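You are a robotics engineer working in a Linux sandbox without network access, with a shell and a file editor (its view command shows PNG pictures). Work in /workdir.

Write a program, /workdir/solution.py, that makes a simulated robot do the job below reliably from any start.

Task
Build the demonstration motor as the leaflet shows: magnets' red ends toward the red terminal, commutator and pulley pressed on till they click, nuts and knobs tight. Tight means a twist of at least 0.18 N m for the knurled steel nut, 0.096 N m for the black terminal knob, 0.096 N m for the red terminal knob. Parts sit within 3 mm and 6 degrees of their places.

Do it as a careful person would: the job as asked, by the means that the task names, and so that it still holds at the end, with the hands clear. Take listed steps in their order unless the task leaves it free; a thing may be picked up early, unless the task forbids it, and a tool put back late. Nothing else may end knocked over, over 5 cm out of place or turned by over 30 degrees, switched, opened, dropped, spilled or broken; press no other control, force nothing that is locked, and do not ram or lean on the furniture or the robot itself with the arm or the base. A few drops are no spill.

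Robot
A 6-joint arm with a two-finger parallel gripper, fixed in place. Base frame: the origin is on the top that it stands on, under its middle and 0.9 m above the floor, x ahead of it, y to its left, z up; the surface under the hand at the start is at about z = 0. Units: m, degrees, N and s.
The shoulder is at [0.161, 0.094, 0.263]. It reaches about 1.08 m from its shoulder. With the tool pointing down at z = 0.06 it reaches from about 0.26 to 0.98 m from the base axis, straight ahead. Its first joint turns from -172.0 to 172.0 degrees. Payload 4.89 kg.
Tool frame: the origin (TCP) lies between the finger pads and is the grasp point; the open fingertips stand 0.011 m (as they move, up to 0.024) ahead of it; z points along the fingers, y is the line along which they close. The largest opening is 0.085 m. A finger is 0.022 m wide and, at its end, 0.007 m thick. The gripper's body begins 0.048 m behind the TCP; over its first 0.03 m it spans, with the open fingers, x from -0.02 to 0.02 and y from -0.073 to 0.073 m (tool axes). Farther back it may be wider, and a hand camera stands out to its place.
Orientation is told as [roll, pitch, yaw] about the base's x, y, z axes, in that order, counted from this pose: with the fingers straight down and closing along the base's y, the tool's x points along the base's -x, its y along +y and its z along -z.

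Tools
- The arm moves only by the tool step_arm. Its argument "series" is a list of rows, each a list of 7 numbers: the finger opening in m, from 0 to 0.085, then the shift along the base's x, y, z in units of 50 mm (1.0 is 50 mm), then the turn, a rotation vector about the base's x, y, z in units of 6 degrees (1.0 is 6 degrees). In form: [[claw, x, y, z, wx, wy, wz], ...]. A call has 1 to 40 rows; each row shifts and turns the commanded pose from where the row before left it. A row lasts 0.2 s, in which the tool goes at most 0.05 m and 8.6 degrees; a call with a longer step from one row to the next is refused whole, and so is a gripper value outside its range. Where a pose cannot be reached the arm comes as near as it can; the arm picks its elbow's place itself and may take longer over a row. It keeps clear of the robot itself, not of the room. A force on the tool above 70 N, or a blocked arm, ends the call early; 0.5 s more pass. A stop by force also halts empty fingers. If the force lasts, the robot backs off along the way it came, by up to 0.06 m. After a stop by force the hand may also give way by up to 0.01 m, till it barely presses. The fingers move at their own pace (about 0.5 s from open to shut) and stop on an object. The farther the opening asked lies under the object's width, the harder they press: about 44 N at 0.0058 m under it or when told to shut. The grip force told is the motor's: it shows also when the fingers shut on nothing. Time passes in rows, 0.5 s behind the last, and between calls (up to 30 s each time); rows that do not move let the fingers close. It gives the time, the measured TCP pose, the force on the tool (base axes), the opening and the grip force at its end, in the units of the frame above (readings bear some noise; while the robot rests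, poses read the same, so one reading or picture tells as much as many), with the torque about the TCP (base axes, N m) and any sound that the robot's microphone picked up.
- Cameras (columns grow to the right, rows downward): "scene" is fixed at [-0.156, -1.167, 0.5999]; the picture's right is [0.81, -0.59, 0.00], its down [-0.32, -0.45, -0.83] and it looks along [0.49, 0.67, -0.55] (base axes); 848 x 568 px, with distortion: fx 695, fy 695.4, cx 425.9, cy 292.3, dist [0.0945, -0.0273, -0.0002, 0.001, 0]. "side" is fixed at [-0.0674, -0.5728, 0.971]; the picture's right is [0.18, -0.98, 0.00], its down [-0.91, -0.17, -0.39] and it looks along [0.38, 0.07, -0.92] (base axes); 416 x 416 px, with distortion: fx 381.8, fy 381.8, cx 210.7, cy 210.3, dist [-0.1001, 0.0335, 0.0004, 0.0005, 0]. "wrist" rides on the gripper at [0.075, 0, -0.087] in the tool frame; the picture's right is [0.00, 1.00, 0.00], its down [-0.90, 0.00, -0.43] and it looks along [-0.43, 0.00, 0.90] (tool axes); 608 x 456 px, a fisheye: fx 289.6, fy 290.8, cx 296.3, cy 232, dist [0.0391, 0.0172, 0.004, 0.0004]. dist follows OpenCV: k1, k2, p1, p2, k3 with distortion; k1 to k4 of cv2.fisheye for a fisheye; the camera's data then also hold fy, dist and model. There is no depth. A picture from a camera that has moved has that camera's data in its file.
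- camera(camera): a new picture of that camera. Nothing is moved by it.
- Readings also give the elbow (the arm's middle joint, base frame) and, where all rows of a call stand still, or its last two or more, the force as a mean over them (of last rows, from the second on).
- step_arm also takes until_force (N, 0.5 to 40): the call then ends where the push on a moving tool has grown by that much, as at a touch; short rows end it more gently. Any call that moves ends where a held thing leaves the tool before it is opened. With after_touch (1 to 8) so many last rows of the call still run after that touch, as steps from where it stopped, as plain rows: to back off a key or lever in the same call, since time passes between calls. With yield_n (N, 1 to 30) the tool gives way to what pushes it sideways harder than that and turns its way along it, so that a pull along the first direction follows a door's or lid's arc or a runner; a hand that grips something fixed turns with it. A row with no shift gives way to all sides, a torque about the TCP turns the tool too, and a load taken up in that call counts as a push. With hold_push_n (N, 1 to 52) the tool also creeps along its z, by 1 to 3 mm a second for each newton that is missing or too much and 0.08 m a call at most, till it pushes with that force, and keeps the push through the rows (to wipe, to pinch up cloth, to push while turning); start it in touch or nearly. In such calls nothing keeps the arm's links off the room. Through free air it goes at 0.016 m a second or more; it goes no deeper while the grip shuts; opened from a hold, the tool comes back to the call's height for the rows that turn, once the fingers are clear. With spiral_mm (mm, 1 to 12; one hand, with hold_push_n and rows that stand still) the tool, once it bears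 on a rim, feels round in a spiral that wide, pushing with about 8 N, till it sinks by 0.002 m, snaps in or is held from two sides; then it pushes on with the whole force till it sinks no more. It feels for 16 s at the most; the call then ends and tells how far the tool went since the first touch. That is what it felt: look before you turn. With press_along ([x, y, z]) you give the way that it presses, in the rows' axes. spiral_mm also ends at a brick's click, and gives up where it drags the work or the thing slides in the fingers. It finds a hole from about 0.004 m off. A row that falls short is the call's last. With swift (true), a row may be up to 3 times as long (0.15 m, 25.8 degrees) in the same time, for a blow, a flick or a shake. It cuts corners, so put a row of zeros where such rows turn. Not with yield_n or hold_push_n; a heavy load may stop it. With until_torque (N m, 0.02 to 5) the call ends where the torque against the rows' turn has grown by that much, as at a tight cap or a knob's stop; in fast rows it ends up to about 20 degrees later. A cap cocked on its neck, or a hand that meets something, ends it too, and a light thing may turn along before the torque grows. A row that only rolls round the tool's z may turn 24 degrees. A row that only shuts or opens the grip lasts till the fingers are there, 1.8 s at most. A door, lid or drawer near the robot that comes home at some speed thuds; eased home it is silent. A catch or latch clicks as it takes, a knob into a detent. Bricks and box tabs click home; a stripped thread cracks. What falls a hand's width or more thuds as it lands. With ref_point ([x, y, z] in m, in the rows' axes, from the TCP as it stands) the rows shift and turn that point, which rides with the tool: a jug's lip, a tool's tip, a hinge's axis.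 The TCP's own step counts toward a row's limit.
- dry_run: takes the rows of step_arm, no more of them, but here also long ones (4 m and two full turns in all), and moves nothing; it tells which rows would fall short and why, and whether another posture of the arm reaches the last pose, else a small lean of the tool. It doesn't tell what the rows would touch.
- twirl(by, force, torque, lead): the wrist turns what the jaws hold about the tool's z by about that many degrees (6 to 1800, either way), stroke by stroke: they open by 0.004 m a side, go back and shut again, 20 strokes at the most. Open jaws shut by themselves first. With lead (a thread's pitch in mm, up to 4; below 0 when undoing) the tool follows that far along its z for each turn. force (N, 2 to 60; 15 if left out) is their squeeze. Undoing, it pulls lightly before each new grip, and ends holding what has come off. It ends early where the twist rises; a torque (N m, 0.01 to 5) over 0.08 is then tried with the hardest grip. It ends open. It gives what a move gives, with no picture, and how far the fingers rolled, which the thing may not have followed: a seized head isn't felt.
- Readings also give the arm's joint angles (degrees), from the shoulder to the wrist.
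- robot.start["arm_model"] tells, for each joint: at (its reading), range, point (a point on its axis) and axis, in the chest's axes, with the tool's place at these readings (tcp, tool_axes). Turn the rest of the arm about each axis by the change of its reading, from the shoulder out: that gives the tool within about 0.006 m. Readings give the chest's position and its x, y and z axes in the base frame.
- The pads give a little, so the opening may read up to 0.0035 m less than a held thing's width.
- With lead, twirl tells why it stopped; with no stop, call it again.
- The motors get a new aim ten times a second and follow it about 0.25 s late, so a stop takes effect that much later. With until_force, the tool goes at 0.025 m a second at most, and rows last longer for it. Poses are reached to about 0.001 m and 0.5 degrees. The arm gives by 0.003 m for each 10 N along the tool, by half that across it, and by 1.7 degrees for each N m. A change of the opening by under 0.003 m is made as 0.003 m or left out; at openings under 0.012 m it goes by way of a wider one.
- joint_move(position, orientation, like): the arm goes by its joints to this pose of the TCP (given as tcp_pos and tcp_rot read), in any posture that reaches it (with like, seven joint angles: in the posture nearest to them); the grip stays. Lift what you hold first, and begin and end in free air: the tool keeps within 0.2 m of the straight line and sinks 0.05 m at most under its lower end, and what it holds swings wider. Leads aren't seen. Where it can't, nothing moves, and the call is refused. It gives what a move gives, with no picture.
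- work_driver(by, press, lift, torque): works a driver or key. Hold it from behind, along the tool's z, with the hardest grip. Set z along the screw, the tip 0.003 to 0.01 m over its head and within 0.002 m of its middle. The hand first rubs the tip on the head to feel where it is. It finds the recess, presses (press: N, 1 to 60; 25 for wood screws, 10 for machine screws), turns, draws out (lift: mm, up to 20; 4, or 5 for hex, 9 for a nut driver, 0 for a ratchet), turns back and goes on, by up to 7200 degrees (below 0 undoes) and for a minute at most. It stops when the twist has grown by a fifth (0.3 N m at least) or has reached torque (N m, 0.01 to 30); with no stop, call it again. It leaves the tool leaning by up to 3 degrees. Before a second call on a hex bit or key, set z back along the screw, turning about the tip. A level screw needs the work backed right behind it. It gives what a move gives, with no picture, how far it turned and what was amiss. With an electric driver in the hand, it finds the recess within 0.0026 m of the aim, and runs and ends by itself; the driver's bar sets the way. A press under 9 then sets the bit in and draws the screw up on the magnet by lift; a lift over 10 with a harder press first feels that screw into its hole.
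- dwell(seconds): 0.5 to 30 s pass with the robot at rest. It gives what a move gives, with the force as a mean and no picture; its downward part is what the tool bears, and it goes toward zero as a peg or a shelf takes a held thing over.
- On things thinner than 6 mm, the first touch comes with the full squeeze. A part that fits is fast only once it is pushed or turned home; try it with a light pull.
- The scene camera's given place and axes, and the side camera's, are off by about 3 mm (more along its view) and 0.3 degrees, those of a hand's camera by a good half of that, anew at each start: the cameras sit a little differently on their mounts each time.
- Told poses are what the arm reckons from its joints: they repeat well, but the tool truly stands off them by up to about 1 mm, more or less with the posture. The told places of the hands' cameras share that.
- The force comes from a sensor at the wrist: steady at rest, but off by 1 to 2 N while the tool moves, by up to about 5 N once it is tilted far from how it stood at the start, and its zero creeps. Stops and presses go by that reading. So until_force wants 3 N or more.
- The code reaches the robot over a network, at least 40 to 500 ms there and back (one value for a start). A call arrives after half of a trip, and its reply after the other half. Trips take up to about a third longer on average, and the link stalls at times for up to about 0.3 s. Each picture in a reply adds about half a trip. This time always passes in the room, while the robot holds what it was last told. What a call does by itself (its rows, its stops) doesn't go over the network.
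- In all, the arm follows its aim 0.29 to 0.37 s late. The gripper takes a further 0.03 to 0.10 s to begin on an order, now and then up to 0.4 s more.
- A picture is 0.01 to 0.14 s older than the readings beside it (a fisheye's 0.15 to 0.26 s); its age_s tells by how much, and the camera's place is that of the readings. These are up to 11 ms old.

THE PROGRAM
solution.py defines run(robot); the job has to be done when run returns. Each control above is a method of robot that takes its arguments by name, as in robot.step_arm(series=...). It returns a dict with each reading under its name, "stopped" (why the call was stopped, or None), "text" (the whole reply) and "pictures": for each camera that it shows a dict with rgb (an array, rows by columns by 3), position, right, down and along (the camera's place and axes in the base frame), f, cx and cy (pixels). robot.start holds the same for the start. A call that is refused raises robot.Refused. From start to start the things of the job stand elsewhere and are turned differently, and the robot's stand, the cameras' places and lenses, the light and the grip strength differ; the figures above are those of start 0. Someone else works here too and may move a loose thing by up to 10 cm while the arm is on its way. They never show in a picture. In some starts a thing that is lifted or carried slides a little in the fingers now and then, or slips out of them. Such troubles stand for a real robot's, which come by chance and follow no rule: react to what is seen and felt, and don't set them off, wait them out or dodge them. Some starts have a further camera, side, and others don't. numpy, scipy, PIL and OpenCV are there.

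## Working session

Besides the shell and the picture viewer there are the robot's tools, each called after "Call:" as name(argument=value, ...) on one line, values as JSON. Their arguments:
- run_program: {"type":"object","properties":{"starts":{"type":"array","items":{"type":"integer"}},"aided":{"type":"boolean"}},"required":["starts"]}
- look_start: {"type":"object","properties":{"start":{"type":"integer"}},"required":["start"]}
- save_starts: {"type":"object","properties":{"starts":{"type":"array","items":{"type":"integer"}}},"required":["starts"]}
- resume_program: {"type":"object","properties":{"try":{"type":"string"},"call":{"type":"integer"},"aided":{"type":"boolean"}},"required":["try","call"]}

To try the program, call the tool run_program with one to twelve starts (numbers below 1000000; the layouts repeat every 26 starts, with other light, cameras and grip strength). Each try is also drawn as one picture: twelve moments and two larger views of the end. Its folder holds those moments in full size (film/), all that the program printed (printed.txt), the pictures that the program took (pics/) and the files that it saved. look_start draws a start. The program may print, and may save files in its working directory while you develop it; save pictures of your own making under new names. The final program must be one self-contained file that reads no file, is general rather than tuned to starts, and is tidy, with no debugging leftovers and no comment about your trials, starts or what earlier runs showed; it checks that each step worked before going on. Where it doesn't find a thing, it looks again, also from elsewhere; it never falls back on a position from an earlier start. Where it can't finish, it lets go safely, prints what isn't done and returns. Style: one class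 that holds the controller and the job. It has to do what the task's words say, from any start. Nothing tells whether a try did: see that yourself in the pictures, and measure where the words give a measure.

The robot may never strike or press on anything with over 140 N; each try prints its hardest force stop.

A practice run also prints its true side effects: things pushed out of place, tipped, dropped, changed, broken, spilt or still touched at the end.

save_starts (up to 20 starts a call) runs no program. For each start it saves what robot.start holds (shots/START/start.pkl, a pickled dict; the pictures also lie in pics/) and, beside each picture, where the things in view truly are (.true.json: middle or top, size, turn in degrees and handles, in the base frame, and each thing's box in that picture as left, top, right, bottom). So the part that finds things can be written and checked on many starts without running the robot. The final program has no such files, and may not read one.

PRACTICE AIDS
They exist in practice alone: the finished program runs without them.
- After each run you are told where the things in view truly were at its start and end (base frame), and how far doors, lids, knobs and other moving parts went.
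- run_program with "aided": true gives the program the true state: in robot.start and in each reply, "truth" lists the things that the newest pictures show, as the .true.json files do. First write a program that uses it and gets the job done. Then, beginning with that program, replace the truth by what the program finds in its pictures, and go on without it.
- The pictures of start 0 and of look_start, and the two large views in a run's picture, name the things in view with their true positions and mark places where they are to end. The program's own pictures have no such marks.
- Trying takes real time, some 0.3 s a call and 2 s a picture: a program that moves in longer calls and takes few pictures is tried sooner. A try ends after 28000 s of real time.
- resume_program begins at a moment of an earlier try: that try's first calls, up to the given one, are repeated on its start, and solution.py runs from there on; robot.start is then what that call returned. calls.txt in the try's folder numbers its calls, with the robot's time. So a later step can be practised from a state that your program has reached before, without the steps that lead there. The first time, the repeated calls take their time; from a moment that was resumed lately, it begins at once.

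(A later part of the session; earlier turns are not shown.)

```bash
cd /workdir/dev; cat p4_arm.py p4b_find.py; cat p6_dev.py
```

```text
# ---------------------------------------------------------------- the arm

def thinned(points, cell):
    return points[np.unique(np.floor(points / cell).astype(int), axis=0, return_index=True)[1]]


@lru_cache(maxsize=None)
def hand_probes(opening_mm):
    """Points on the fingers and, fewer, on the rest of the hand."""
    shape = hand_shape(opening_mm)
    points = np.vstack([shape.edges["point"], shape.faces["point"]])
    fingers = points[:, 2] > -0.04
    return thinned(points[fingers], 4 * MM), thinned(points[~fingers], 11 * MM)


class Posture:
    """The arm with its elbow up, for one tool pose or many. Its leeway, roughly in m, is negative past a limit."""

    SHOULDER = np.array([0.06, 0.0, 0.263])
    UPPER, FORE, SIDE, LINK, TOOL = 0.425, 0.392, 0.134, 0.1, 0.242
    MAST = np.array([-0.1, -0.18])
    MAST_GAPS = np.array([0.117, 0.1, 0.086, 0.088, 0.104, 0.09, 0.15])

    def __init__(self, tool):
        x, z = tool[..., :3, 0], tool[..., :3, 2]
        wrist = tool[..., :3, 3] - self.TOOL * z - self.SHOULDER
        radius = np.maximum(norm(wrist[..., :2]), self.SIDE)
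        swing = np.arctan2(wrist[..., 1], wrist[..., 0]) - np.arcsin(self.SIDE / radius)
        ahead = np.stack([np.cos(swing), np.sin(swing), 0 * swing], -1)
        left = np.cross(UP, ahead)
        link = unit(np.cross(z, left))
        end = wrist - self.LINK * link - self.SIDE * left
        span = norm(end)
        cosine = (span ** 2 + self.UPPER ** 2 - self.FORE ** 2) / (2 * span * self.UPPER)
        lift = np.arctan2(dot(end, ahead), end[..., 2]) - np.arccos(np.clip(cosine, -1, 1))
        elbow = self.UPPER * (np.sin(lift)[..., None] * ahead + np.cos(lift)[..., None] * UP)
        self.swing = np.degrees(swing)
        self.roll = np.degrees(np.arctan2(dot(np.cross(x, link), z), -dot(x, link)))
        forearm = [end + k * (elbow - end) for k in np.linspace(0, 1, 6)]
        gaps = norm((np.stack(forearm + [elbow + self.SIDE * left], -2) + self.SHOULDER)[..., :2] - self.MAST)
        self.leeway = np.min([self.UPPER + self.FORE - 0.003 - span, span - 0.17, radius - 0.23, (gaps - self.MAST_GAPS).min(-1),
                              0.002 * (170 - np.abs(self.roll)), 0.2 * (0.9 - np.abs(dot(z, left)))], 0)
        self.links = np.stack(forearm[:3] + [end + k * left for k in (0.07, self.SIDE)]
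                              + [wrist - self.LINK * link / 2], -2) + self.SHOULDER


def lean_of(tools):
    return np.degrees(np.arccos(np.clip(-tools[..., 2, 2], -1, 1)))


def upright_tools(tips, opening):
    """Poses of the hand pointing down with its fingertips at a point, 5 degrees apart, in the order of the wrist's roll."""
    tools = np.array([flat(*tips + UP * tip_reach(opening), yaw) @ HAND_DOWN for yaw in range(0, 360, 5)])
    return tools[np.argsort(Posture(tools).roll)]


def polar(tool):
    """A tool pose as bearing, radius and height about the arm's column, and as heading and lean against that bearing."""
    offset = tool[:3, 3] - Posture.SHOULDER * [1, 1, 0]
    bearing = np.degrees(np.arctan2(offset[1], offset[0]))
    local = flat(yaw=-bearing) @ tool
    return np.r_[bearing, norm(offset[:2]), offset[2], yaw_of(inverse(tipped(-local[:3, 2])) @ local @ HAND_DOWN), -local[:2, 2]]


def from_polar(bearing, radius, height, heading, *lean):
    tip = tipped(np.r_[lean, np.sqrt(1 - dot(lean, lean))])
    return flat(*Posture.SHOULDER[:2], height, bearing) @ flat(radius) @ tip @ flat(yaw=heading) @ HAND_DOWN


def arc(start, goal, detour, pace):
    """Tool poses, a row apart, that swing from start to goal. A detour lists stations on the way, each as its
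    share of the way, its bearing against the direct way, its radius and its height."""
    first, last = polar(start), polar(goal)
    unwound = first[3] - np.diff(Posture(np.array([start, goal])).roll)[0]
    last[3] = unwound + wrapped(last[3] - unwound)
    stations = [first] + [first + share * (last - first) for share, *_ in detour] + [last]
    for station, (_, aside, radius, height) in zip(stations[1:], detour):
        station[:3] = station[0] + aside, radius, height
    poses = [start]
    for a, b in zip(stations, stations[1:]):
        way = b - a
        length = norm(np.r_[np.radians(way[0]) * max(a[1], b[1]), way[1:3]])
        count = int(max(length, np.hypot(way[0] + way[3], 75 * norm(way[4:])) / 200) / pace) + 1
        poses += [from_polar(*(a + way * (k + 1) / count)) for k in range(count)]
    return np.array(poses)


def detours(start, goal, count):
    """No detour, then some at random, the shorter ones first."""
    dice = np.random.default_rng(0)
    ends = polar(start)[1:3], polar(goal)[1:3]
    ways = [[(share, dice.uniform(-15, 15), dice.uniform(0.4, 0.95), dice.uniform(0.08, 0.3)) for share in shares]
            for shares in ((0.5,), (0,), (1,), (0, 0.5), (0.5, 1), (0, 1)) for _ in range(count // 6)]

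    def length(way):
        stations = [(0, *ends[0]), *((aside / 80, radius, height) for _, aside, radius, height in way), (0, *ends[1])]
        return norm(np.diff(stations, axis=0)).sum()

    return [[]] + sorted(ways, key=length)


# ---------------------------------------------------------------- free space

class Terrain:
    """The height of the things on the bench over a square round a point."""

    MARGINS = (1.5 * MM, 4 * MM, 8 * MM, 14 * MM)

    def __init__(self, things, centre, half=0.3, cell=MM):
        self.cell, self.corner, self.size = cell, np.asarray(centre[:2]) - half, int(2 * half / cell)
        self.heights = np.zeros((self.size, self.size), np.float32)
        self.grown = {}
        for thing in things:
            for corners, hull in zip(thing.shape.corners, thing.shape.hulls):
                self.add(apply(thing.pose, corners), hull @ inverse(thing.pose))

    def add(self, corners, hull):
        cells = (corners[:, :2] - self.corner) / self.cell
        low, high = (np.clip(bound, 0, self.size).astype(int) for bound in (cells.min(0), cells.max(0) + 2))
        if (high <= low).any():
            return
        x, y = (self.corner[k] + self.cell * np.arange(low[k], high[k]) for k in (0, 1))
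        top, bottom = np.full((len(x), len(y)), 1.0), np.full((len(x), len(y)), -1.0)
        for a, b, c, d in hull:
            level = -(a * x[:, None] + b * y + d - 0.4 * self.cell * np.hypot(a, b)) / (c if abs(c) > 1e-6 else 1e-6)
            top, bottom = (np.minimum(top, level), bottom) if c > -1e-6 else (top, np.maximum(bottom, level))
        patch = self.heights[low[0]:high[0], low[1]:high[1]]
        np.maximum(patch, np.where(top >= bottom, top, 0), out=patch, casting="unsafe")

    def under(self, points, margin=0.0):
        """The greatest height within margin of each point; for a negative margin, the least."""
        reach = int(round(margin / self.cell))
        if reach not in self.grown:
            disc = cv2.getStructuringElement(cv2.MORPH_ELLIPSE, (2 * abs(reach) + 1,) * 2)
            self.grown[reach] = (cv2.dilate if reach > 0 else cv2.erode)(self.heights, disc)
        cells = np.clip((points[..., :2] - self.corner) / self.cell + 0.5, 0, self.size - 1).astype(int)
        return self.grown[reach][cells[..., 0], cells[..., 1]]

    def headroom(self, poses, points, margin):
        """For each pose, how far the lowest of the points that ride on it stays above the terrain."""
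        placed = points @ poses[:, :3, :3].transpose(0, 2, 1) + poses[:, None, :3, 3]
        return (placed[..., 2] - self.under(placed, margin)).min(1)

    def clears(self, posture):
        """Whether the arm's wrist and forearm stay off the terrain."""
        return (posture.links[..., 2] - self.under(posture.links, 0.06)).min(-1) > 0.06

    def room(self, tools, openings, best=3):
        """For each tool pose: 0 where the hand would touch something, up to best where it has ample room."""
        grade = np.zeros(len(tools), int)
        alive = np.arange(len(tools))
        for level in range(best):
            for which, above in enumerate((1.5 * MM, 3 * MM)):
                for opening in openings:
                    probes = hand_probes(round(opening / MM))[which]
                    alive = alive[self.headroom(tools[alive], probes, self.MARGINS[level + which]) > above]
            grade[alive] += 1
        return grade


Grasps = namedtuple("Grasps", "tool width family cost skew")
PAD_SPOTS = [(11, 0), (7, 0), (5, 0), (3, 0), (2, 5), (2, -5), (3, 9), (3, -9), (0, 0), (-1, 2), (-1, -2)]


def contact_patch(shape, width, point, line):
    """The points between two pads that close along a line where they would touch the shape."""
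    across = np.eye(3)[np.abs(line) < 0.5]
    points = point + np.mgrid[-20:21, -20:21].reshape(2, -1).T @ across * MM
    gaps = np.maximum(*(shape.distance(points + side * line * (width / 2 + MM)) for side in (1, -1)))
    return points[np.abs(gaps - gaps[len(gaps) // 2]) < (0.3 if line[2] else 0.05) * MM]


@lru_cache(maxsize=None)
def grasps_of(kind):
    """Ways to take a part, as tool poses in its own frame. All of one family come to the same hold: they differ by
    the part's roundness, or by a skew of the pads against flat faces, which the part follows as the fingers shut.
    PAD_SPOTS tells where on the pads the pinch lies: so many mm behind their tips and beside their middle."""
    rows = []
    spins = [flat(yaw=yaw) for yaw in (range(0, 360, 10) if kind.round else [0])]
    for number, (width, point, line) in enumerate(kind.pinches):
        hand, lines = hand_shape(round(width / MM) + 4), [ALONG_Y] if line is None else [line, -line]
        patch = contact_patch(kind.shape, width, point, lines[0])
        for y, pitch, (bite, aside) in product(lines, [0] if kind.round and line is not None else np.arange(0, 360, 7.5), PAD_SPOTS):
            z = frame(turn=y * pitch)[:3, :3] @ (ALONG_X if abs(y[2]) > 0.5 else -UP)
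            tool = np.eye(4)
            tool[:3] = np.c_[np.cross(y, z), y, z, point + z * (bite * MM - tip_reach(width)) + np.cross(y, z) * aside * MM]
            touched = apply(inverse(tool), patch)
            touched = touched[(np.abs(touched[:, 0]) < 9.5 * MM) & (touched[:, 2] < tip_reach(width) - 1.5 * MM)]
            if len(touched) >= 3 and hand.distance(apply(inverse(tool), kind.shape.probes)).min() > MM:
                family, cost = len(rows), 0.7 * number + (8 / bite if bite > 2 else 5 - bite / 2) + max(36 / len(touched) - 4, 0)
                rows += [(spin @ tool, width, family, cost, 0) for spin in spins]
                rows += [(turned(tool, tool[:3, 0] * skew, point), width, family, cost + 3 + 0.3 * abs(skew), skew)
                         for skew in ((-12, -6, 6, 12) if kind is BRIDGE and bite >= 3 else ())]
    return Grasps(*map(np.array, zip(*rows)))


def pushes(part, way, opening, side, dice, count=4000):
    """Tool poses drawn at random, the better ones first, that have a fingertip behind a part, ready to push it one way.
    side: which finger pushes; 0 for both, shut."""
    tools = np.tile(np.eye(4), (count, 1, 1))
    turns = Rotation.from_euler("zxz", dice.uniform(0, (360, 75, 360), (count, 3)), degrees=True)
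    tools[:, :3, :3] = turns.as_matrix() @ HAND_DOWN[:3, :3]
    faces = side * (opening / 2 + np.array([0, 7 * MM])) if side else (-7 * MM, 7 * MM)
    corners = [(x, y, tip_reach(opening)) for x in (-11 * MM, 11 * MM) for y in faces] @ tools[:, :3, :3].transpose(0, 2, 1)
    lowest = corners[..., 2].min(1)
    lowness = np.exp((lowest[:, None] - corners[..., 2]) / (2 * MM))
    tips = (corners * lowness[..., None]).sum(1) / lowness.sum(1)[:, None]
    points = apply(part.pose, part.shape.probes)
    bite, behind = dice.uniform(3 * MM, 10 * MM, count), dice.uniform(-4 * MM, 12 * MM, count)
    tools[:, :3, 3] = part.middle + np.outer(((points - part.middle) @ way).min() - behind, way) - tips
    tools[:, 2, 3] = points[:, 2].max() - bite - lowest
    return tools[np.argsort(lean_of(tools) / 25 - bite / (3 * MM) + behind / (4 * MM))]


# ---------------------------------------------------------------- finding things

class Sweep:
    """The shades that some pictures show at the points of a box over the bench."""

    def __init__(self, views, pose, low, high, cell, heights):
        self.cell, self.yaw = cell, yaw_of(pose)
        grid = np.meshgrid(*(np.arange(a, b, cell) for a, b in zip(low, high)), heights, indexing="ij")
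        self.points = apply(pose, np.stack(grid, -1))
        self.shades = []
        for view in views:
            pixels = view.pixel(view.project(self.points))
            weight = view.clear[pixels] * np.clip(0.25 / norm(self.points - view.eye), 0.5, 1) ** 2
            self.shades.append((np.flatnonzero(weight), weight[weight > 0], view.shade[pixels][weight > 0]))

    def evidence(self, paints):
        """For each point, how well the pictures agree that it has one of these paints (-1 to 1)."""
        table = paint_table()[paints].max(0)
        total, weights = np.zeros((2, self.points.size // 3), np.float32)
        for seen, weight, shade in self.shades:
            total[seen] += weight * table[shade]
            weights[seen] += weight
        return (total / (weights + 0.3)).reshape(self.points.shape[:3])

    def inside(self, thing, margin):
        near = norm(self.points - thing.middle) < thing.shape.radius + margin
        near[near] = thing.depth_of(self.points[near]) > -margin
        return near

    def blobs(self, kind, free):
        """For each point, how likely the heart of a thing of this kind lies there (0 to 2)."""
        evidence = self.evidence(kind.paints) + 1
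        centre, round_it = (cv2.GaussianBlur(layer, (0, 0), k * kind.girth / self.cell).reshape(evidence.shape)
                            for k, layer in ((0.8, evidence * free), (3, evidence)))
        return centre - 0.8 * round_it

    def footprints(self, kind, free, count):
        """The poses at which a large thing's outline fits best round a patch of its paint."""
        evidence = np.where(free, self.evidence(kind.paints), 0)[..., 0].clip(0, 1).astype(np.float32)
        half = (kind.shape.high - kind.shape.low)[:2] / 2
        reach = int((norm(half) + 0.02) / self.cell)
        offsets = np.moveaxis(np.mgrid[-reach:reach + 1, -reach:reach + 1], 0, -1) * self.cell
        fits = []
        for yaw in range(0, 180, 2):
            outside = (np.abs(offsets @ flat(yaw=yaw)[:2, :2]) - half).max(-1)
            stencil = np.clip(-outside / self.cell, -0.5, 0.5) * (outside < 0.02)
            fits.append(cv2.filter2D(evidence, -1, stencil / stencil[stencil > 0].sum(), borderType=cv2.BORDER_CONSTANT))
        fit, yaws, points = np.max(fits, 0), 2 * np.argmax(fits, 0), self.points[:, :, 0]
        poses = []
        while len(poses) < count and fit.max() > 0.12:
            best = np.unravel_index(fit.argmax(), fit.shape)
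            poses.append(flat(*points[best][:2], 0, yaws[best] + self.yaw))
            fit[norm(points - points[best]) < half.min()] = 0
        return poses


def rough_scores(shape, poses, views):
< truncated lines 274-412 >
...a pose."""
        sweep = Sweep(views, guess, (-0.3, -0.25), (0.3, 0.25), 4 * MM, [PLATE * MM])
        base = self.find_large([BASE], views, sweep, True, 1, [])
        return base if base and merit(clearest(views, base, [], 3), base.pose) > self.GONE else None

    def find_fixtures(self, views):
        for kinds, height, tries in (((PLAIN_TRAY, FITTED_TRAY), 9 * MM, 1), ((RACK,), 18 * MM, 1), ((LEAFLET,), 0, 3)):
            sweep = Sweep(views, self.base.pose, (-0.9, -0.35), (0.55, 0.5), 5 * MM, [height])
            for _ in range(sum(self.missing(kind) for kind in kinds)):
                free = Terrain(self.things(), self.base.middle, 1.0, 4 * MM).under(sweep.points, 0.01) == 0
                found = self.find_large([kind for kind in kinds if self.missing(kind)], views, sweep, free, tries, self.things())
                self.fixtures += [found] if found else []

    def follow_trays(self, views):
        """Finds anew the trays that these pictures show, in case they have been moved."""
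        for tray in [thing for thing in self.fixtures if thing.kind in (PLAIN_TRAY, FITTED_TRAY)]:
            others = self.things(but=tray)
            sightings = clearest([view for view in views if norm(view.eye - tray.middle) < 0.35], tray, others, 4, least=0.4)
            if len(sightings) > 1 and likeness(sightings, tray.pose)[0] < 0.4:
                sweep = Sweep(views, tray.pose, (-0.22, -0.3), (0.22, 0.3), 5 * MM, [9 * MM])
                free = Terrain(others, tray.middle, 0.5, 4 * MM).under(sweep.points, 0.01) == 0
                found = self.find_large([tray.kind], views, sweep, free, 1, others) or tray
                tray.pose = max(tray.pose, found.pose, key=lambda pose: likeness(sightings, pose)[0])

    def identify(self, kind, place, views, floor):
        """The best guess for a part of this kind near a place: upright, else in another rest, else any way round."""
        sightings = clearest(views, Thing(kind, frame(place - kind.heart)), self.things(), 4)
        best = Guess(0, None)
        for rests, count, favour in ((kind.rests[:1], 3, 0.05), (kind.rests[1:], 5, 0.02), (None, 5 if kind.round else 10, 0)):
            spread, centre = (3, 3, 0.2, 0, 0, 8) if rests else (3, 3, 3, 12, 12, 12), place
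            for _ in range(2):
                if len(sightings) < 2 or best.score > self.SURE and kind.tilt(best.thing.pose) < 5:
                    break
                poses = resting(kind, rests, centre, floor) if rests else frame(centre) @ attitudes(kind)
                if not len(poses):
                    break
                poses = rough_poses(kind, poses, [s.view for s in sightings[:3]], spread, count)
                poses = [fit_edges(sightings, pose, spread, (4, 3, 2)) for pose in poses]
                rating = lambda pose: merit(sightings, pose) - self.unrest(kind, pose, floor) + favour
                pose = max(poses, key=rating)
                if rating(pose) < max(0.3, best.score - 0.15):
                    break
                pose = self.polish(kind, pose, sightings, spread)
                best = max(best, Guess(rating(pose) - self.vagueness(pose, sightings), Thing(kind, pose)), key=lambda g: g.score)
                centre, before = apply(pose, kind.heart), centre
                if norm((centre - before)[:2]) < 5 * MM:
                    break
        return best

    @staticmethod
    def polish(kind, pose, sightings, spread):
        """Tries the poses that are easily taken for this one: turned over, or slid along the part's own axes."""
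        slides = np.vstack([np.eye(3), -np.eye(3)]) * max(4 * MM, kind.shape.radius / 8)
        for changes in (kind.lookalikes, [np.eye(4), *map(frame, slides)]):
            poses = [pose @ change for change in changes if spread[2] > 1 or abs((pose @ change - pose)[2, 3]) < MM
                     or change[:3, :3].trace() < 0]
            pose = max((fit_edges(sightings, pose, spread, (3, 2, 1.5)) for pose in poses), key=lambda p: support(sightings, p))
        return pose

    @staticmethod
    def vagueness(pose, sightings):
        """A fine for a pose that fits hardly better than those beside it, as chance likenesses along a strip do."""
        beside = [pose @ frame(side * 0.01 * axis) for axis in np.eye(3) for side in (1, -1) if abs(pose[2, :3] @ axis) < 0.7]
        return 2 * np.clip(max(merit(sightings, other) for other in beside) - merit(sightings, pose) + 0.07, 0, 0.08)

    @staticmethod
    def unrest(kind, pose, floor):
        """A fine for a pose at which a part would float over the things under it, or sink into them."""
        floating, sunk = (floor.headroom(pose[None], kind.shape.probes, margin)[0] for margin in (0.006, -0.012))
        return 25 * max(floating - 2 * MM, -sunk - 2 * MM, 0)

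    def find_parts(self, views, low, high, heights):
        """Looks for the missing parts in a box that is given in the base's frame."""
        sweep = Sweep(views, self.base.pose, np.maximum(low, self.LOW), np.minimum(high, self.HIGH), 4 * MM, heights)
        decor = [thing for thing in self.fixtures if thing.kind in (RACK, LEAFLET, PEDESTAL)]
        free = Terrain(decor, self.base.middle, 0.7, 4 * MM).under(sweep.points, 4 * MM) == 0
        for thing in self.things():
            free &= ~sweep.inside(thing, -3 * MM if thing.kind not in PARTS else 4 * MM)
        for kind in filter(self.missing, PARTS):
            rivals = [other for other in PARTS if other.paints == kind.paints and self.missing(other)]
            floor = Terrain(self.things(), self.base.middle, 0.7, 2 * MM)
            phantoms = [thing for thing in self.phantoms if thing.kind is kind]
            alike = [thing for thing in self.loose if set(thing.kind.paints) & set(kind.paints)] + phantoms
            unexplained = free & (Terrain(alike, self.base.middle, 0.7, 4 * MM).under(sweep.points, 4 * MM) == 0)
            blobs, guesses = sweep.blobs(kind, unexplained), []
            for place in self.usual_places(kind):
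                blobs += unexplained & (norm(sweep.points - place) < 6 * MM)
            for _ in range(self.missing(kind) + 7):
                if blobs.max() < 0.15 or sum(guess.score > self.SURE for guess in guesses) >= self.missing(kind):
                    break
                place = sweep.points[np.unravel_index(blobs.argmax(), blobs.shape)]
                blobs[norm(sweep.points - place) < 3 * kind.girth] = 0
                guess = max((self.identify(rival, place, views, floor) for rival in rivals), key=lambda g: g.score)
                if guess.score > self.DOUBTFUL:
                    blobs[sweep.inside(guess.thing, 8 * MM)] = 0
                    guesses += [guess] * (guess.thing.kind is kind)
            for score, thing in sorted(guesses, key=lambda g: -g.score):
                if self.missing(kind) and not overlaps(thing, self.loose + self.built + phantoms):
                    thing.score, thing.doubtful = score, score < self.SURE or kind.tilt(thing.pose) > 5
                    self.loose.append(thing)
                    free &= ~sweep.inside(thing, 4 * MM)

    def usual_places(self, kind):
        """Pillars look much like the bench, so the tray's pegs are tried first for them."""
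        return [apply(tray.pose, peg * MM + UP * 0.046) for tray in self.fixtures for peg in PEGS
                if tray.kind is FITTED_TRAY and kind is PILLAR]

    def distrust(self, part):
        """Has a part looked at anew. One that never showed clearly is taken for a chance likeness."""
        part.doubtful = True
        if part.score < self.FAINT:
            self.loose.remove(part)
            self.phantoms.append(part)

    def review(self, views):
        """Follows the loose parts that these pictures show well. Forgets, and returns, those that are gone."""
        gone = []
        for thing in self.loose:
            near = [view for view in views if norm(view.eye - thing.middle) < 0.33]
            sightings = clearest(near, thing, self.things(but=thing), 3, least=0.6)
            turn = 0 if thing.kind.round and tilt_of(thing.pose) < 5 else 2
            pose = fit_edges(sightings, thing.pose, (2, 2, 0, 0, 0, turn), (4, 3, 2, 1.5))
            if sightings and merit(sightings, pose) < self.GONE:
                gone.append(thing)
            elif any(norm((sighting.view.eye - thing.middle)[:2]) < 0.12 for sighting in sightings):
                thing.pose = pose
        self.loose = [thing for thing in self.loose if thing not in gone]
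        return gone

    def confirms(self, part, views):
        """Whether nothing in the pictures speaks against a part being where it is taken to be."""
        sightings = clearest(views, part, self.things(but=part), 3, least=0.25)
        pose = fit_edges(sightings, part.pose, (1, 1, 1, 1, 1, 1), (3, 2, 1.5))
        return not sightings or merit(sightings, pose) > self.ABSENT and norm(apply(pose, part.shape.middle) - part.middle) < 3 * MM


# ---- dev only
import pickle, sys, time, traceback
np.set_printoptions(precision=1, suppress=True, linewidth=200)
LOG = open("log.txt", "w", buffering=1)
def log(*a): print(*a, file=LOG)
def inb(M, p): return (apply(inverse(M.bench.base.pose), p) * 1000).round(1) if M.bench.base else (np.array(p) * 1000).round()
class Spy:
    def __init__(s, robot): s.r = robot; s.start = robot.start; s.Refused = robot.Refused; s.states = []; s.npic = 0; s.n = 0; s.pending = []; s.t0 = time.time()
    def snap(s):
        M = s.M
        for p in s.pending:
            p.update(things=[((t.kind.name if t.kind else None), t.pose.copy()) for t in M.bench.things()], held=M.held and (M.held.kind.name, M.held.pose.copy()), mount=M.mount.copy(), table=M.table)
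            s.states.append(p)
        if s.pending: pickle.dump(s.states, open("states.pkl", "wb"))
        s.pending = []
    def __getattr__(s, name):
        def call(**k):
            s.snap(); r = getattr(s.r, name)(**k); s.n += 1; M = s.M
            who = [f.name for f in traceback.extract_stack()[:-1] if f.name not in ("send", "persist", "build", "run", "<module>", "carry_out", "wrapper", "bring", "_run_code", "_run_module_as_main")][-3:]
            if name == "camera":
                s.npic += 1; s.pending.append(dict(n=s.npic, tool=M.tool, width=M.reading["width"], who=who, time=M.reading["time"], meta={a: b for a, b in r["pictures"]["wrist"].items() if a != "rgb"})); log("   pic", s.npic, "/".join(who))
            elif name == "dry_run": log("   dry", str(r.get("would fall short"))[:200])
            else:
                known = ("time", "tcp_", "force", "torque", "width", "grasp_f", "joint", "elbow", "chest", "mean force")
                extra = [l.replace("the force on the tool changed by as much as was asked; the commanded pose now lies on the row's line, as far along as the tool got", "touch")[:110] for l in r["text"].split("\n") if not l.startswith(known)]
                old = M.reading; M.reading = r; T = M.tool; M.reading = old
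                part = " part %s" % inb(M, (T @ inverse(M.hold))[:3, 3]) if M.held else ""
                opts = {a: b for a, b in k.items() if a not in ("series", "press_along")}
                log("  #%d t%.0f %s %s n%d tcp %s%s F%s Tz%.2f w%.1f j7 %.0f" % (s.n, r["time"], "/".join(who), opts or "", len(k.get("series", [])), inb(M, r["tcp_pos"]), part, np.array(r.get("mean force", r["force"])), r["torque"][2], r["width"] * 1000, r["joint angles"][-1]), *extra)
            return r
        return call
def hook(cls, name, after):
    old = getattr(cls, name)
    def wrapper(self, *a, **k):
        t = time.process_time(); before = (self.held.pose.copy() if getattr(self, "held", None) else None, self.bench.base.pose.copy() if getattr(self, "bench", None) and self.bench.base else None)
        r = old(self, *a, **k); after(self, r, a, before, time.process_time() - t); return r
    setattr(cls, name, wrapper)
def _follow(M, r, a, b, dt):
    sg = Sighting(Thing(M.outline, M.held.pose), a[0], M.bench.things(), held=True); R = M.tool[:3, :3].T; m = M.held.shape.middle
    log("   follow snug %.2f slid" % sg.snugness(M.held.pose), R @ (apply(M.held.pose, m) - apply(b[0], m)) * 1000, R @ turn_between(b[0], M.held.pose))
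hook(MotorBuilder, "follow", _follow)
hook(MotorBuilder, "locate_base", lambda M, r, a, b, dt: log("   base", r, (M.bench.base.pose - b[1])[:3, 3] * 1000, "%.2f" % (yaw_of(M.bench.base.pose) - yaw_of(b[1])), "like %.2f" % likeness([Sighting(M.bench.base, v, M.bench.things(but=M.bench.base) + [M.held] * bool(M.held)) for v in a[0]], M.bench.base.pose)[0]))
hook(MotorBuilder, "locate_rotor", lambda M, r, a, b, dt: log("   rotor top", inb(M, r)))
hook(MotorBuilder, "plan", lambda M, r, a, b, dt: log("   plan", a[0].kind.name, inb(M, a[0].middle), "tilt %.0f" % a[0].kind.tilt(a[0].pose), r and "cost %.1f w%.0f gap %.0f lean %.0f/%.0f leeway %.3f" % (r.cost, r.width * 1000, r.gap * 1000, lean_of(r.part.pose @ r.grasp), lean_of(r.goal @ r.hold), Posture(r.part.pose @ r.grasp).leeway), "cpu %.1f" % dt))
hook(MotorBuilder, "free_stroke", lambda M, r, a, b, dt: log("   stroke", r[1], "roll %.0f" % Posture(r[0]).roll))
def _stock(M, r, a, b, dt): log("   mount", M.mount * 1000, "table", M.table, "base", M.bench.base.pose[:3, 3] * 1000, "%.1f" % yaw_of(M.bench.base.pose), [(t.kind.name, inb(M, t.pose[:3, 3])) for t in M.bench.fixtures], "cpu %.0f" % dt)
hook(MotorBuilder, "take_stock", _stock)
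def _identify(B, r, a, b, dt):
    if r.score > .35: log("     guess", a[0].name, (apply(inverse(B.base.pose), r.thing.middle) * 1000).round(), "tilt %.0f score %.2f" % (a[0].tilt(r.thing.pose), r.score))
hook(Bench, "identify", _identify)
hook(Bench, "find_parts", lambda B, r, a, b, dt: log("   find_parts missing", [k.name for k in PARTS if B.missing(k)], "cpu %.0f" % dt))
def _review(B, r, a, b, dt):
    out = []
    for t in B.loose + r:
        sg = clearest([v for v in a[0] if norm(v.eye - t.middle) < .33], t, B.things(but=t), 3, least=.6)
        if sg and (m := merit(sg, t.pose)) < .5: out.append("%s %.2f%s" % (t.kind.name, m, " GONE" * (t in r)))
    if out: log("   review", out)
hook(Bench, "review", _review)
def _confirms(B, r, a, b, dt):
    sg = clearest(a[1], a[0], B.things(but=a[0]), 3, least=.25); p = fit_edges(sg, a[0].pose, (1, 1, 1, 1, 1, 1), (3, 2, 1.5))
    log("   confirms", a[0].kind.name, r, len(sg), "%.2f" % merit(sg, p), (apply(p, a[0].shape.middle) - a[0].middle) * 1000, "at", (apply(inverse(B.base.pose), a[0].pose[:3, 3]) * 1000))
hook(Bench, "confirms", _confirms)
def _say(M, text):
    text = str(text); log("== t%.0f [%.0f s real, cpu %.0f] %s" % (M.reading["time"], time.time() - M.robot.t0, time.process_time(), text))
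    if not text.endswith(": done"): print("%.0f %s" % (M.reading["time"], text))
MotorBuilder.say = _say
def run(robot):
    spy = Spy(robot); M = spy.M = MotorBuilder(spy)
    try: M.build()
    except Exception: log(traceback.format_exc()); print(traceback.format_exc()[-900:])
    spy.snap()
```

```bash
cd /workdir/dev; sed -n 58,205p p4b_find.py; echo ------; sed -n 503,545p p5_job.py
```

```text
def rough_scores(shape, poses, views):
    """A quick measure, for many poses at once, of how much of the pictures a shape accounts for."""
    turns, places = poses[:, :3, :3].transpose(0, 2, 1), poses[:, None, :3, 3]
    faces, edges = shape.few_faces, shape.few_edges
    scores = np.zeros(len(poses))
    for view in views:
        eye = (view.eye - places) @ poses[:, :3, :3]
        area = np.maximum(dot(unit(eye - faces["point"]), faces["area"]), 0)
        pixels = view.pixel(view.project(faces["point"] @ turns + places))
        paint = paint_table()[faces["paint"], view.shade[pixels]] * view.clear[pixels]
        scores += 4 * (area * paint).sum(1) / norm(faces["area"]).sum()
        left, right = (eye[:, 0] @ edges[side].T > dot(edges["point"], edges[side]) for side in ("left", "right"))
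        which, edge = np.nonzero(left != right)
        spots, ends = (view.project((points[edge, None] @ turns[which] + places[which])[:, 0])
                       for points in (edges["point"], edges["point"] + edges["run"]))
        plain = view.edges_at(spots, unit(ends - spots)[:, ::-1] * [1, -1])
        scores += np.bincount(which, plain, len(poses)) / (np.bincount(which, minlength=len(poses)) + 1)
    return scores / len(views)


@lru_cache(maxsize=None)
def attitudes(kind):
    """Orientations of every sort, each with the kind's heart at the origin."""
    spins = [flat(yaw=yaw) for yaw in ([0] if kind.round else range(0, 360, 24))]
    return np.array([tipped(axis) @ spin for axis in sphere(100) for spin in spins]) @ frame(-kind.heart)


def resting(kind, rests, place, floor):
    """Poses of a part in these rests on the floor, turned every way, with its heart over a place."""
    levels = {floor.under(place, margin).round(3) for margin in (-0.012, 0, kind.shape.radius / 2)}
    poses = [flat(*place[:2], level, yaw) @ shifted(rest, -apply(rest, kind.heart) * [1, 1, 0])
             for rest in rests for level in levels if level < place[2] + 0.02
             for yaw in range(0, 360, 360 if kind.round and abs(rest[2, 2]) > 0.99 else 10)]
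    return np.reshape(poses, (-1, 4, 4))


def rough_poses(kind, poses, views, spread, count):
    """From the best of these poses, a few that account better for the pictures, found by ever smaller random steps."""
    dice = np.random.default_rng(0)
    order, chosen = np.argsort(-rough_scores(kind.shape, poses, views)), []
    for pose in poses[order[:200]]:
        if len(chosen) < count and all(kind.angle_between(pose, other) > 30 or abs((pose - other)[2] @ [*kind.heart, 1]) > 4 * MM for other in chosen):
            chosen.append(pose)
    best, tries = np.array(chosen), 40
    spread = np.r_[np.multiply(spread[:3], max(MM, kind.shape.radius / 20)), np.radians(spread[3:])]
    for size in (1, 1, 0.7, 0.5, 0.35, 0.25, 0.15):
        steps = dice.normal(size=(len(best), tries, 6)) * size * spread
        steps[:, 0] = 0
        poses = np.repeat(best @ frame(kind.heart), tries, 0)
        poses[:, :3, :3] = Rotation.from_rotvec(steps[..., 3:].reshape(-1, 3)).as_matrix() @ poses[:, :3, :3]
        poses[:, :3, 3] += steps[..., :3].reshape(-1, 3)
        poses = poses @ frame(-kind.heart)
        winners = rough_scores(kind.shape, poses, views).reshape(-1, tries).argmax(1)
        best = poses[np.arange(len(best)) * tries + winners]
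    return list(best)


def table_colour(views, centre, radius):
    """The commonest colour that these pictures of one camera show on the bench round a point."""
    points = np.mgrid[-radius:radius:60j, -radius:radius:60j, 0:1].reshape(3, -1).T + centre * [1, 1, 0]
    colours = np.vstack([view.smooth[view.pixel(view.project(points))][view.sees(points)] for view in views])
    offness = tones(colours) - tones(TABLE_COLOUR)
    likely = (norm(offness[:, 1:]) < 0.25) & (np.abs(offness[:, 0]) < 0.7)
    if likely.sum() < 50:
        return TABLE_COLOUR
    colours, offness = colours[likely], offness[likely]
    some = offness[::1 + len(offness) // 400, 1:]
    alike = norm(some[:, None] - offness[:, 1:]) < 0.025
    bare = alike[(alike.sum(1) * np.exp(-(norm(some) / 0.2) ** 2)).argmax()]
    return np.median(colours[bare & (offness[:, 0] >= np.median(offness[bare, 0]))], 0)


def clearest(views, thing, others, count, least=0.0):
    """Sightings of a thing in the pictures that show most of it."""
    points = apply(thing.pose, thing.shape.few_faces["point"][:60])
    near = sorted(views, key=lambda view: -(view.sees(points) / norm(points - view.eye)).sum())[:count + 3]
    sightings = [Sighting(thing, view, others) for view in near]
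    sightings = [sighting for sighting in sightings if sighting.share(thing.pose) > least]
    return sorted(sightings, key=lambda s: -s.share(thing.pose) / norm(s.view.eye - thing.middle))[:count]


def merit(sightings, pose):
    """From about 0.2 for a chance likeness to 1 for a thing that the pictures show just so."""
    edges, paint = likeness(sightings, pose)
    return 0.65 * edges + 0.35 * paint


def support(sightings, pose):
    """How much of the pictures a pose explains, to choose between poses that look nearly the same."""
    length, borne_out, _, painted = sum((s.match(pose) for s in sightings), np.zeros(4))
    return borne_out - 0.35 * length + 0.2 * painted


def overlaps(thing, others):
    points = apply(thing.pose, thing.shape.few_faces["point"])
    return any((other.depth_of(points) > -MM).mean() > 0.25 for other in others)


Guess = namedtuple("Guess", "score thing")


class Bench:
    """What is known to be where."""

    LOW, HIGH = np.array([-0.42, -0.345]), np.array([0.52, 0.385])
    ABSENT, GONE, DOUBTFUL, FAINT, SURE = 0.25, 0.33, 0.45, 0.63, 0.68

    def __init__(self):
        self.base = None
        self.fixtures = [Thing(PEDESTAL, np.eye(4))]
        self.loose, self.built, self.phantoms = [], [], []

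    def things(self, but=None):
        return [thing for thing in [self.base, *self.fixtures, *self.built, *self.loose] if thing not in (None, but)]

    def missing(self, kind):
        return kind.count - sum(thing.kind is kind for thing in self.things())

    def move_base(self, pose):
        for thing in self.built:
            thing.pose = pose @ inverse(self.base.pose) @ thing.pose
        self.base.pose = pose

    @staticmethod
    def find_large(kinds, views, sweep, free, tries, others):
        """The large thing of one of these kinds whose outline the pictures bear out best, or None."""
        best = 0, None
        for footprint in sweep.footprints(kinds[0], free, tries):
            for kind, yaw in product(kinds, (0, 180)):
                thing = Thing(kind, footprint @ flat(yaw=yaw) @ frame(-kind.shape.middle * [1, 1, 0]))
                sightings = clearest(views, thing, others, 4)
                for slide in {LEAFLET: (0, -0.02, 0.02), RACK: (0, -0.008, 0.008)}.get(kind, (0,)):
                    pose = fit_edges(sightings, thing.pose @ flat(slide), (6, 6, 0, 0, 0, 2), (6, 4, 3, 2))
                    length, borne_out, _, _ = sum((s.match(pose) for s in sightings), np.zeros(4))
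                    if borne_out - 0.2 * length > best[0]:
                        best = borne_out - 0.2 * length, Thing(kind, pose)
        return best[1]

    def find_base(self, views, guess):
        """The base, if the pictures show it near a pose."""
        sweep = Sweep(views, guess, (-0.3, -0.25), (0.3, 0.25), 4 * MM, [PLATE * MM])
        base = self.find_large([BASE], views, sweep, True, 1, [])
        return base if base and merit(clearest(views, base, [], 3), base.pose) > self.GONE else None

    def find_fixtures(self, views):
        for kinds, height, tries in (((PLAIN_TRAY, FITTED_TRAY), 9 * MM, 1), ((RACK,), 18 * MM, 1), ((LEAFLET,), 0, 3)):
            sweep = Sweep(views, self.base.pose, (-0.9, -0.35), (0.55, 0.5), 5 * MM, [height])
------
        if not resting:
            self.move(shifted(self.tool, UP * 0.012), pace=0.005)
        view = self.look()
        sighting = Sighting(part, view, self.bench.things(), held=True)
        if resting:
            part.pose = fit_edges([sighting], part.pose, (2, 2, 0, 0, 0, 0 if part.kind.round else 2), (5, 4, 3, 2, 1.5))
        else:
            part.pose = fit_edges([sighting], part.pose, (2, 1, 1, 2, 3, 2), (6, 4, 3, 2, 1.5), view.tool[:3, :3])
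        self.hold, self.outline = inverse(part.pose) @ view.tool, Outline(sighting, part.pose)

    def abandon(self, part, tool, why):
        self.failed.append(tool)
        self.bench.distrust(part)
        self.feel(self.tool @ self.BACK_OFF, force=15)
        raise Setback(f"taking the {part.kind.name}: {why}")

    def carrying(self, goal, lift):
        """The tool's pose that has the held part so far over a pose in the base's frame."""
        return shifted(self.bench.base.pose @ goal, UP * lift) @ self.hold

    def lift_over(self, goal):
        return (self.held.middle - apply(self.bench.base.pose @ goal, self.held.shape.middle))[2]

    def take_aim(self, step, goal):
        """Looks at the base and the held part. Returns how far the fingers can open once it is in its place."""
        view = self.look()
        self.free_force = self.force
        self.follow(view)
        if not self.locate_base([view]) and not self.find_moved_base([view]):
            raise Setback("the base isn't where it was")
        nearly = shifted(self.bench.base.pose @ goal, UP * 2.5 * MM)
        costs, gaps = self.rate(self.held, [nearly], self.hold[None], np.array([self.width]), self.DROP_GAPS, 70)
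        if np.isinf(costs[0, 0]):
            raise Setback(f"as the {step.kind.name} is held, the hand has no room at its place")
        return gaps[0, 0]

    def find_moved_base(self, views):
        found = self.bench.find_base(views, self.bench.base.pose)
        if found:
            self.bench.move_base(found.pose)
        return bool(found)

    def insert(self, step, goal):
```

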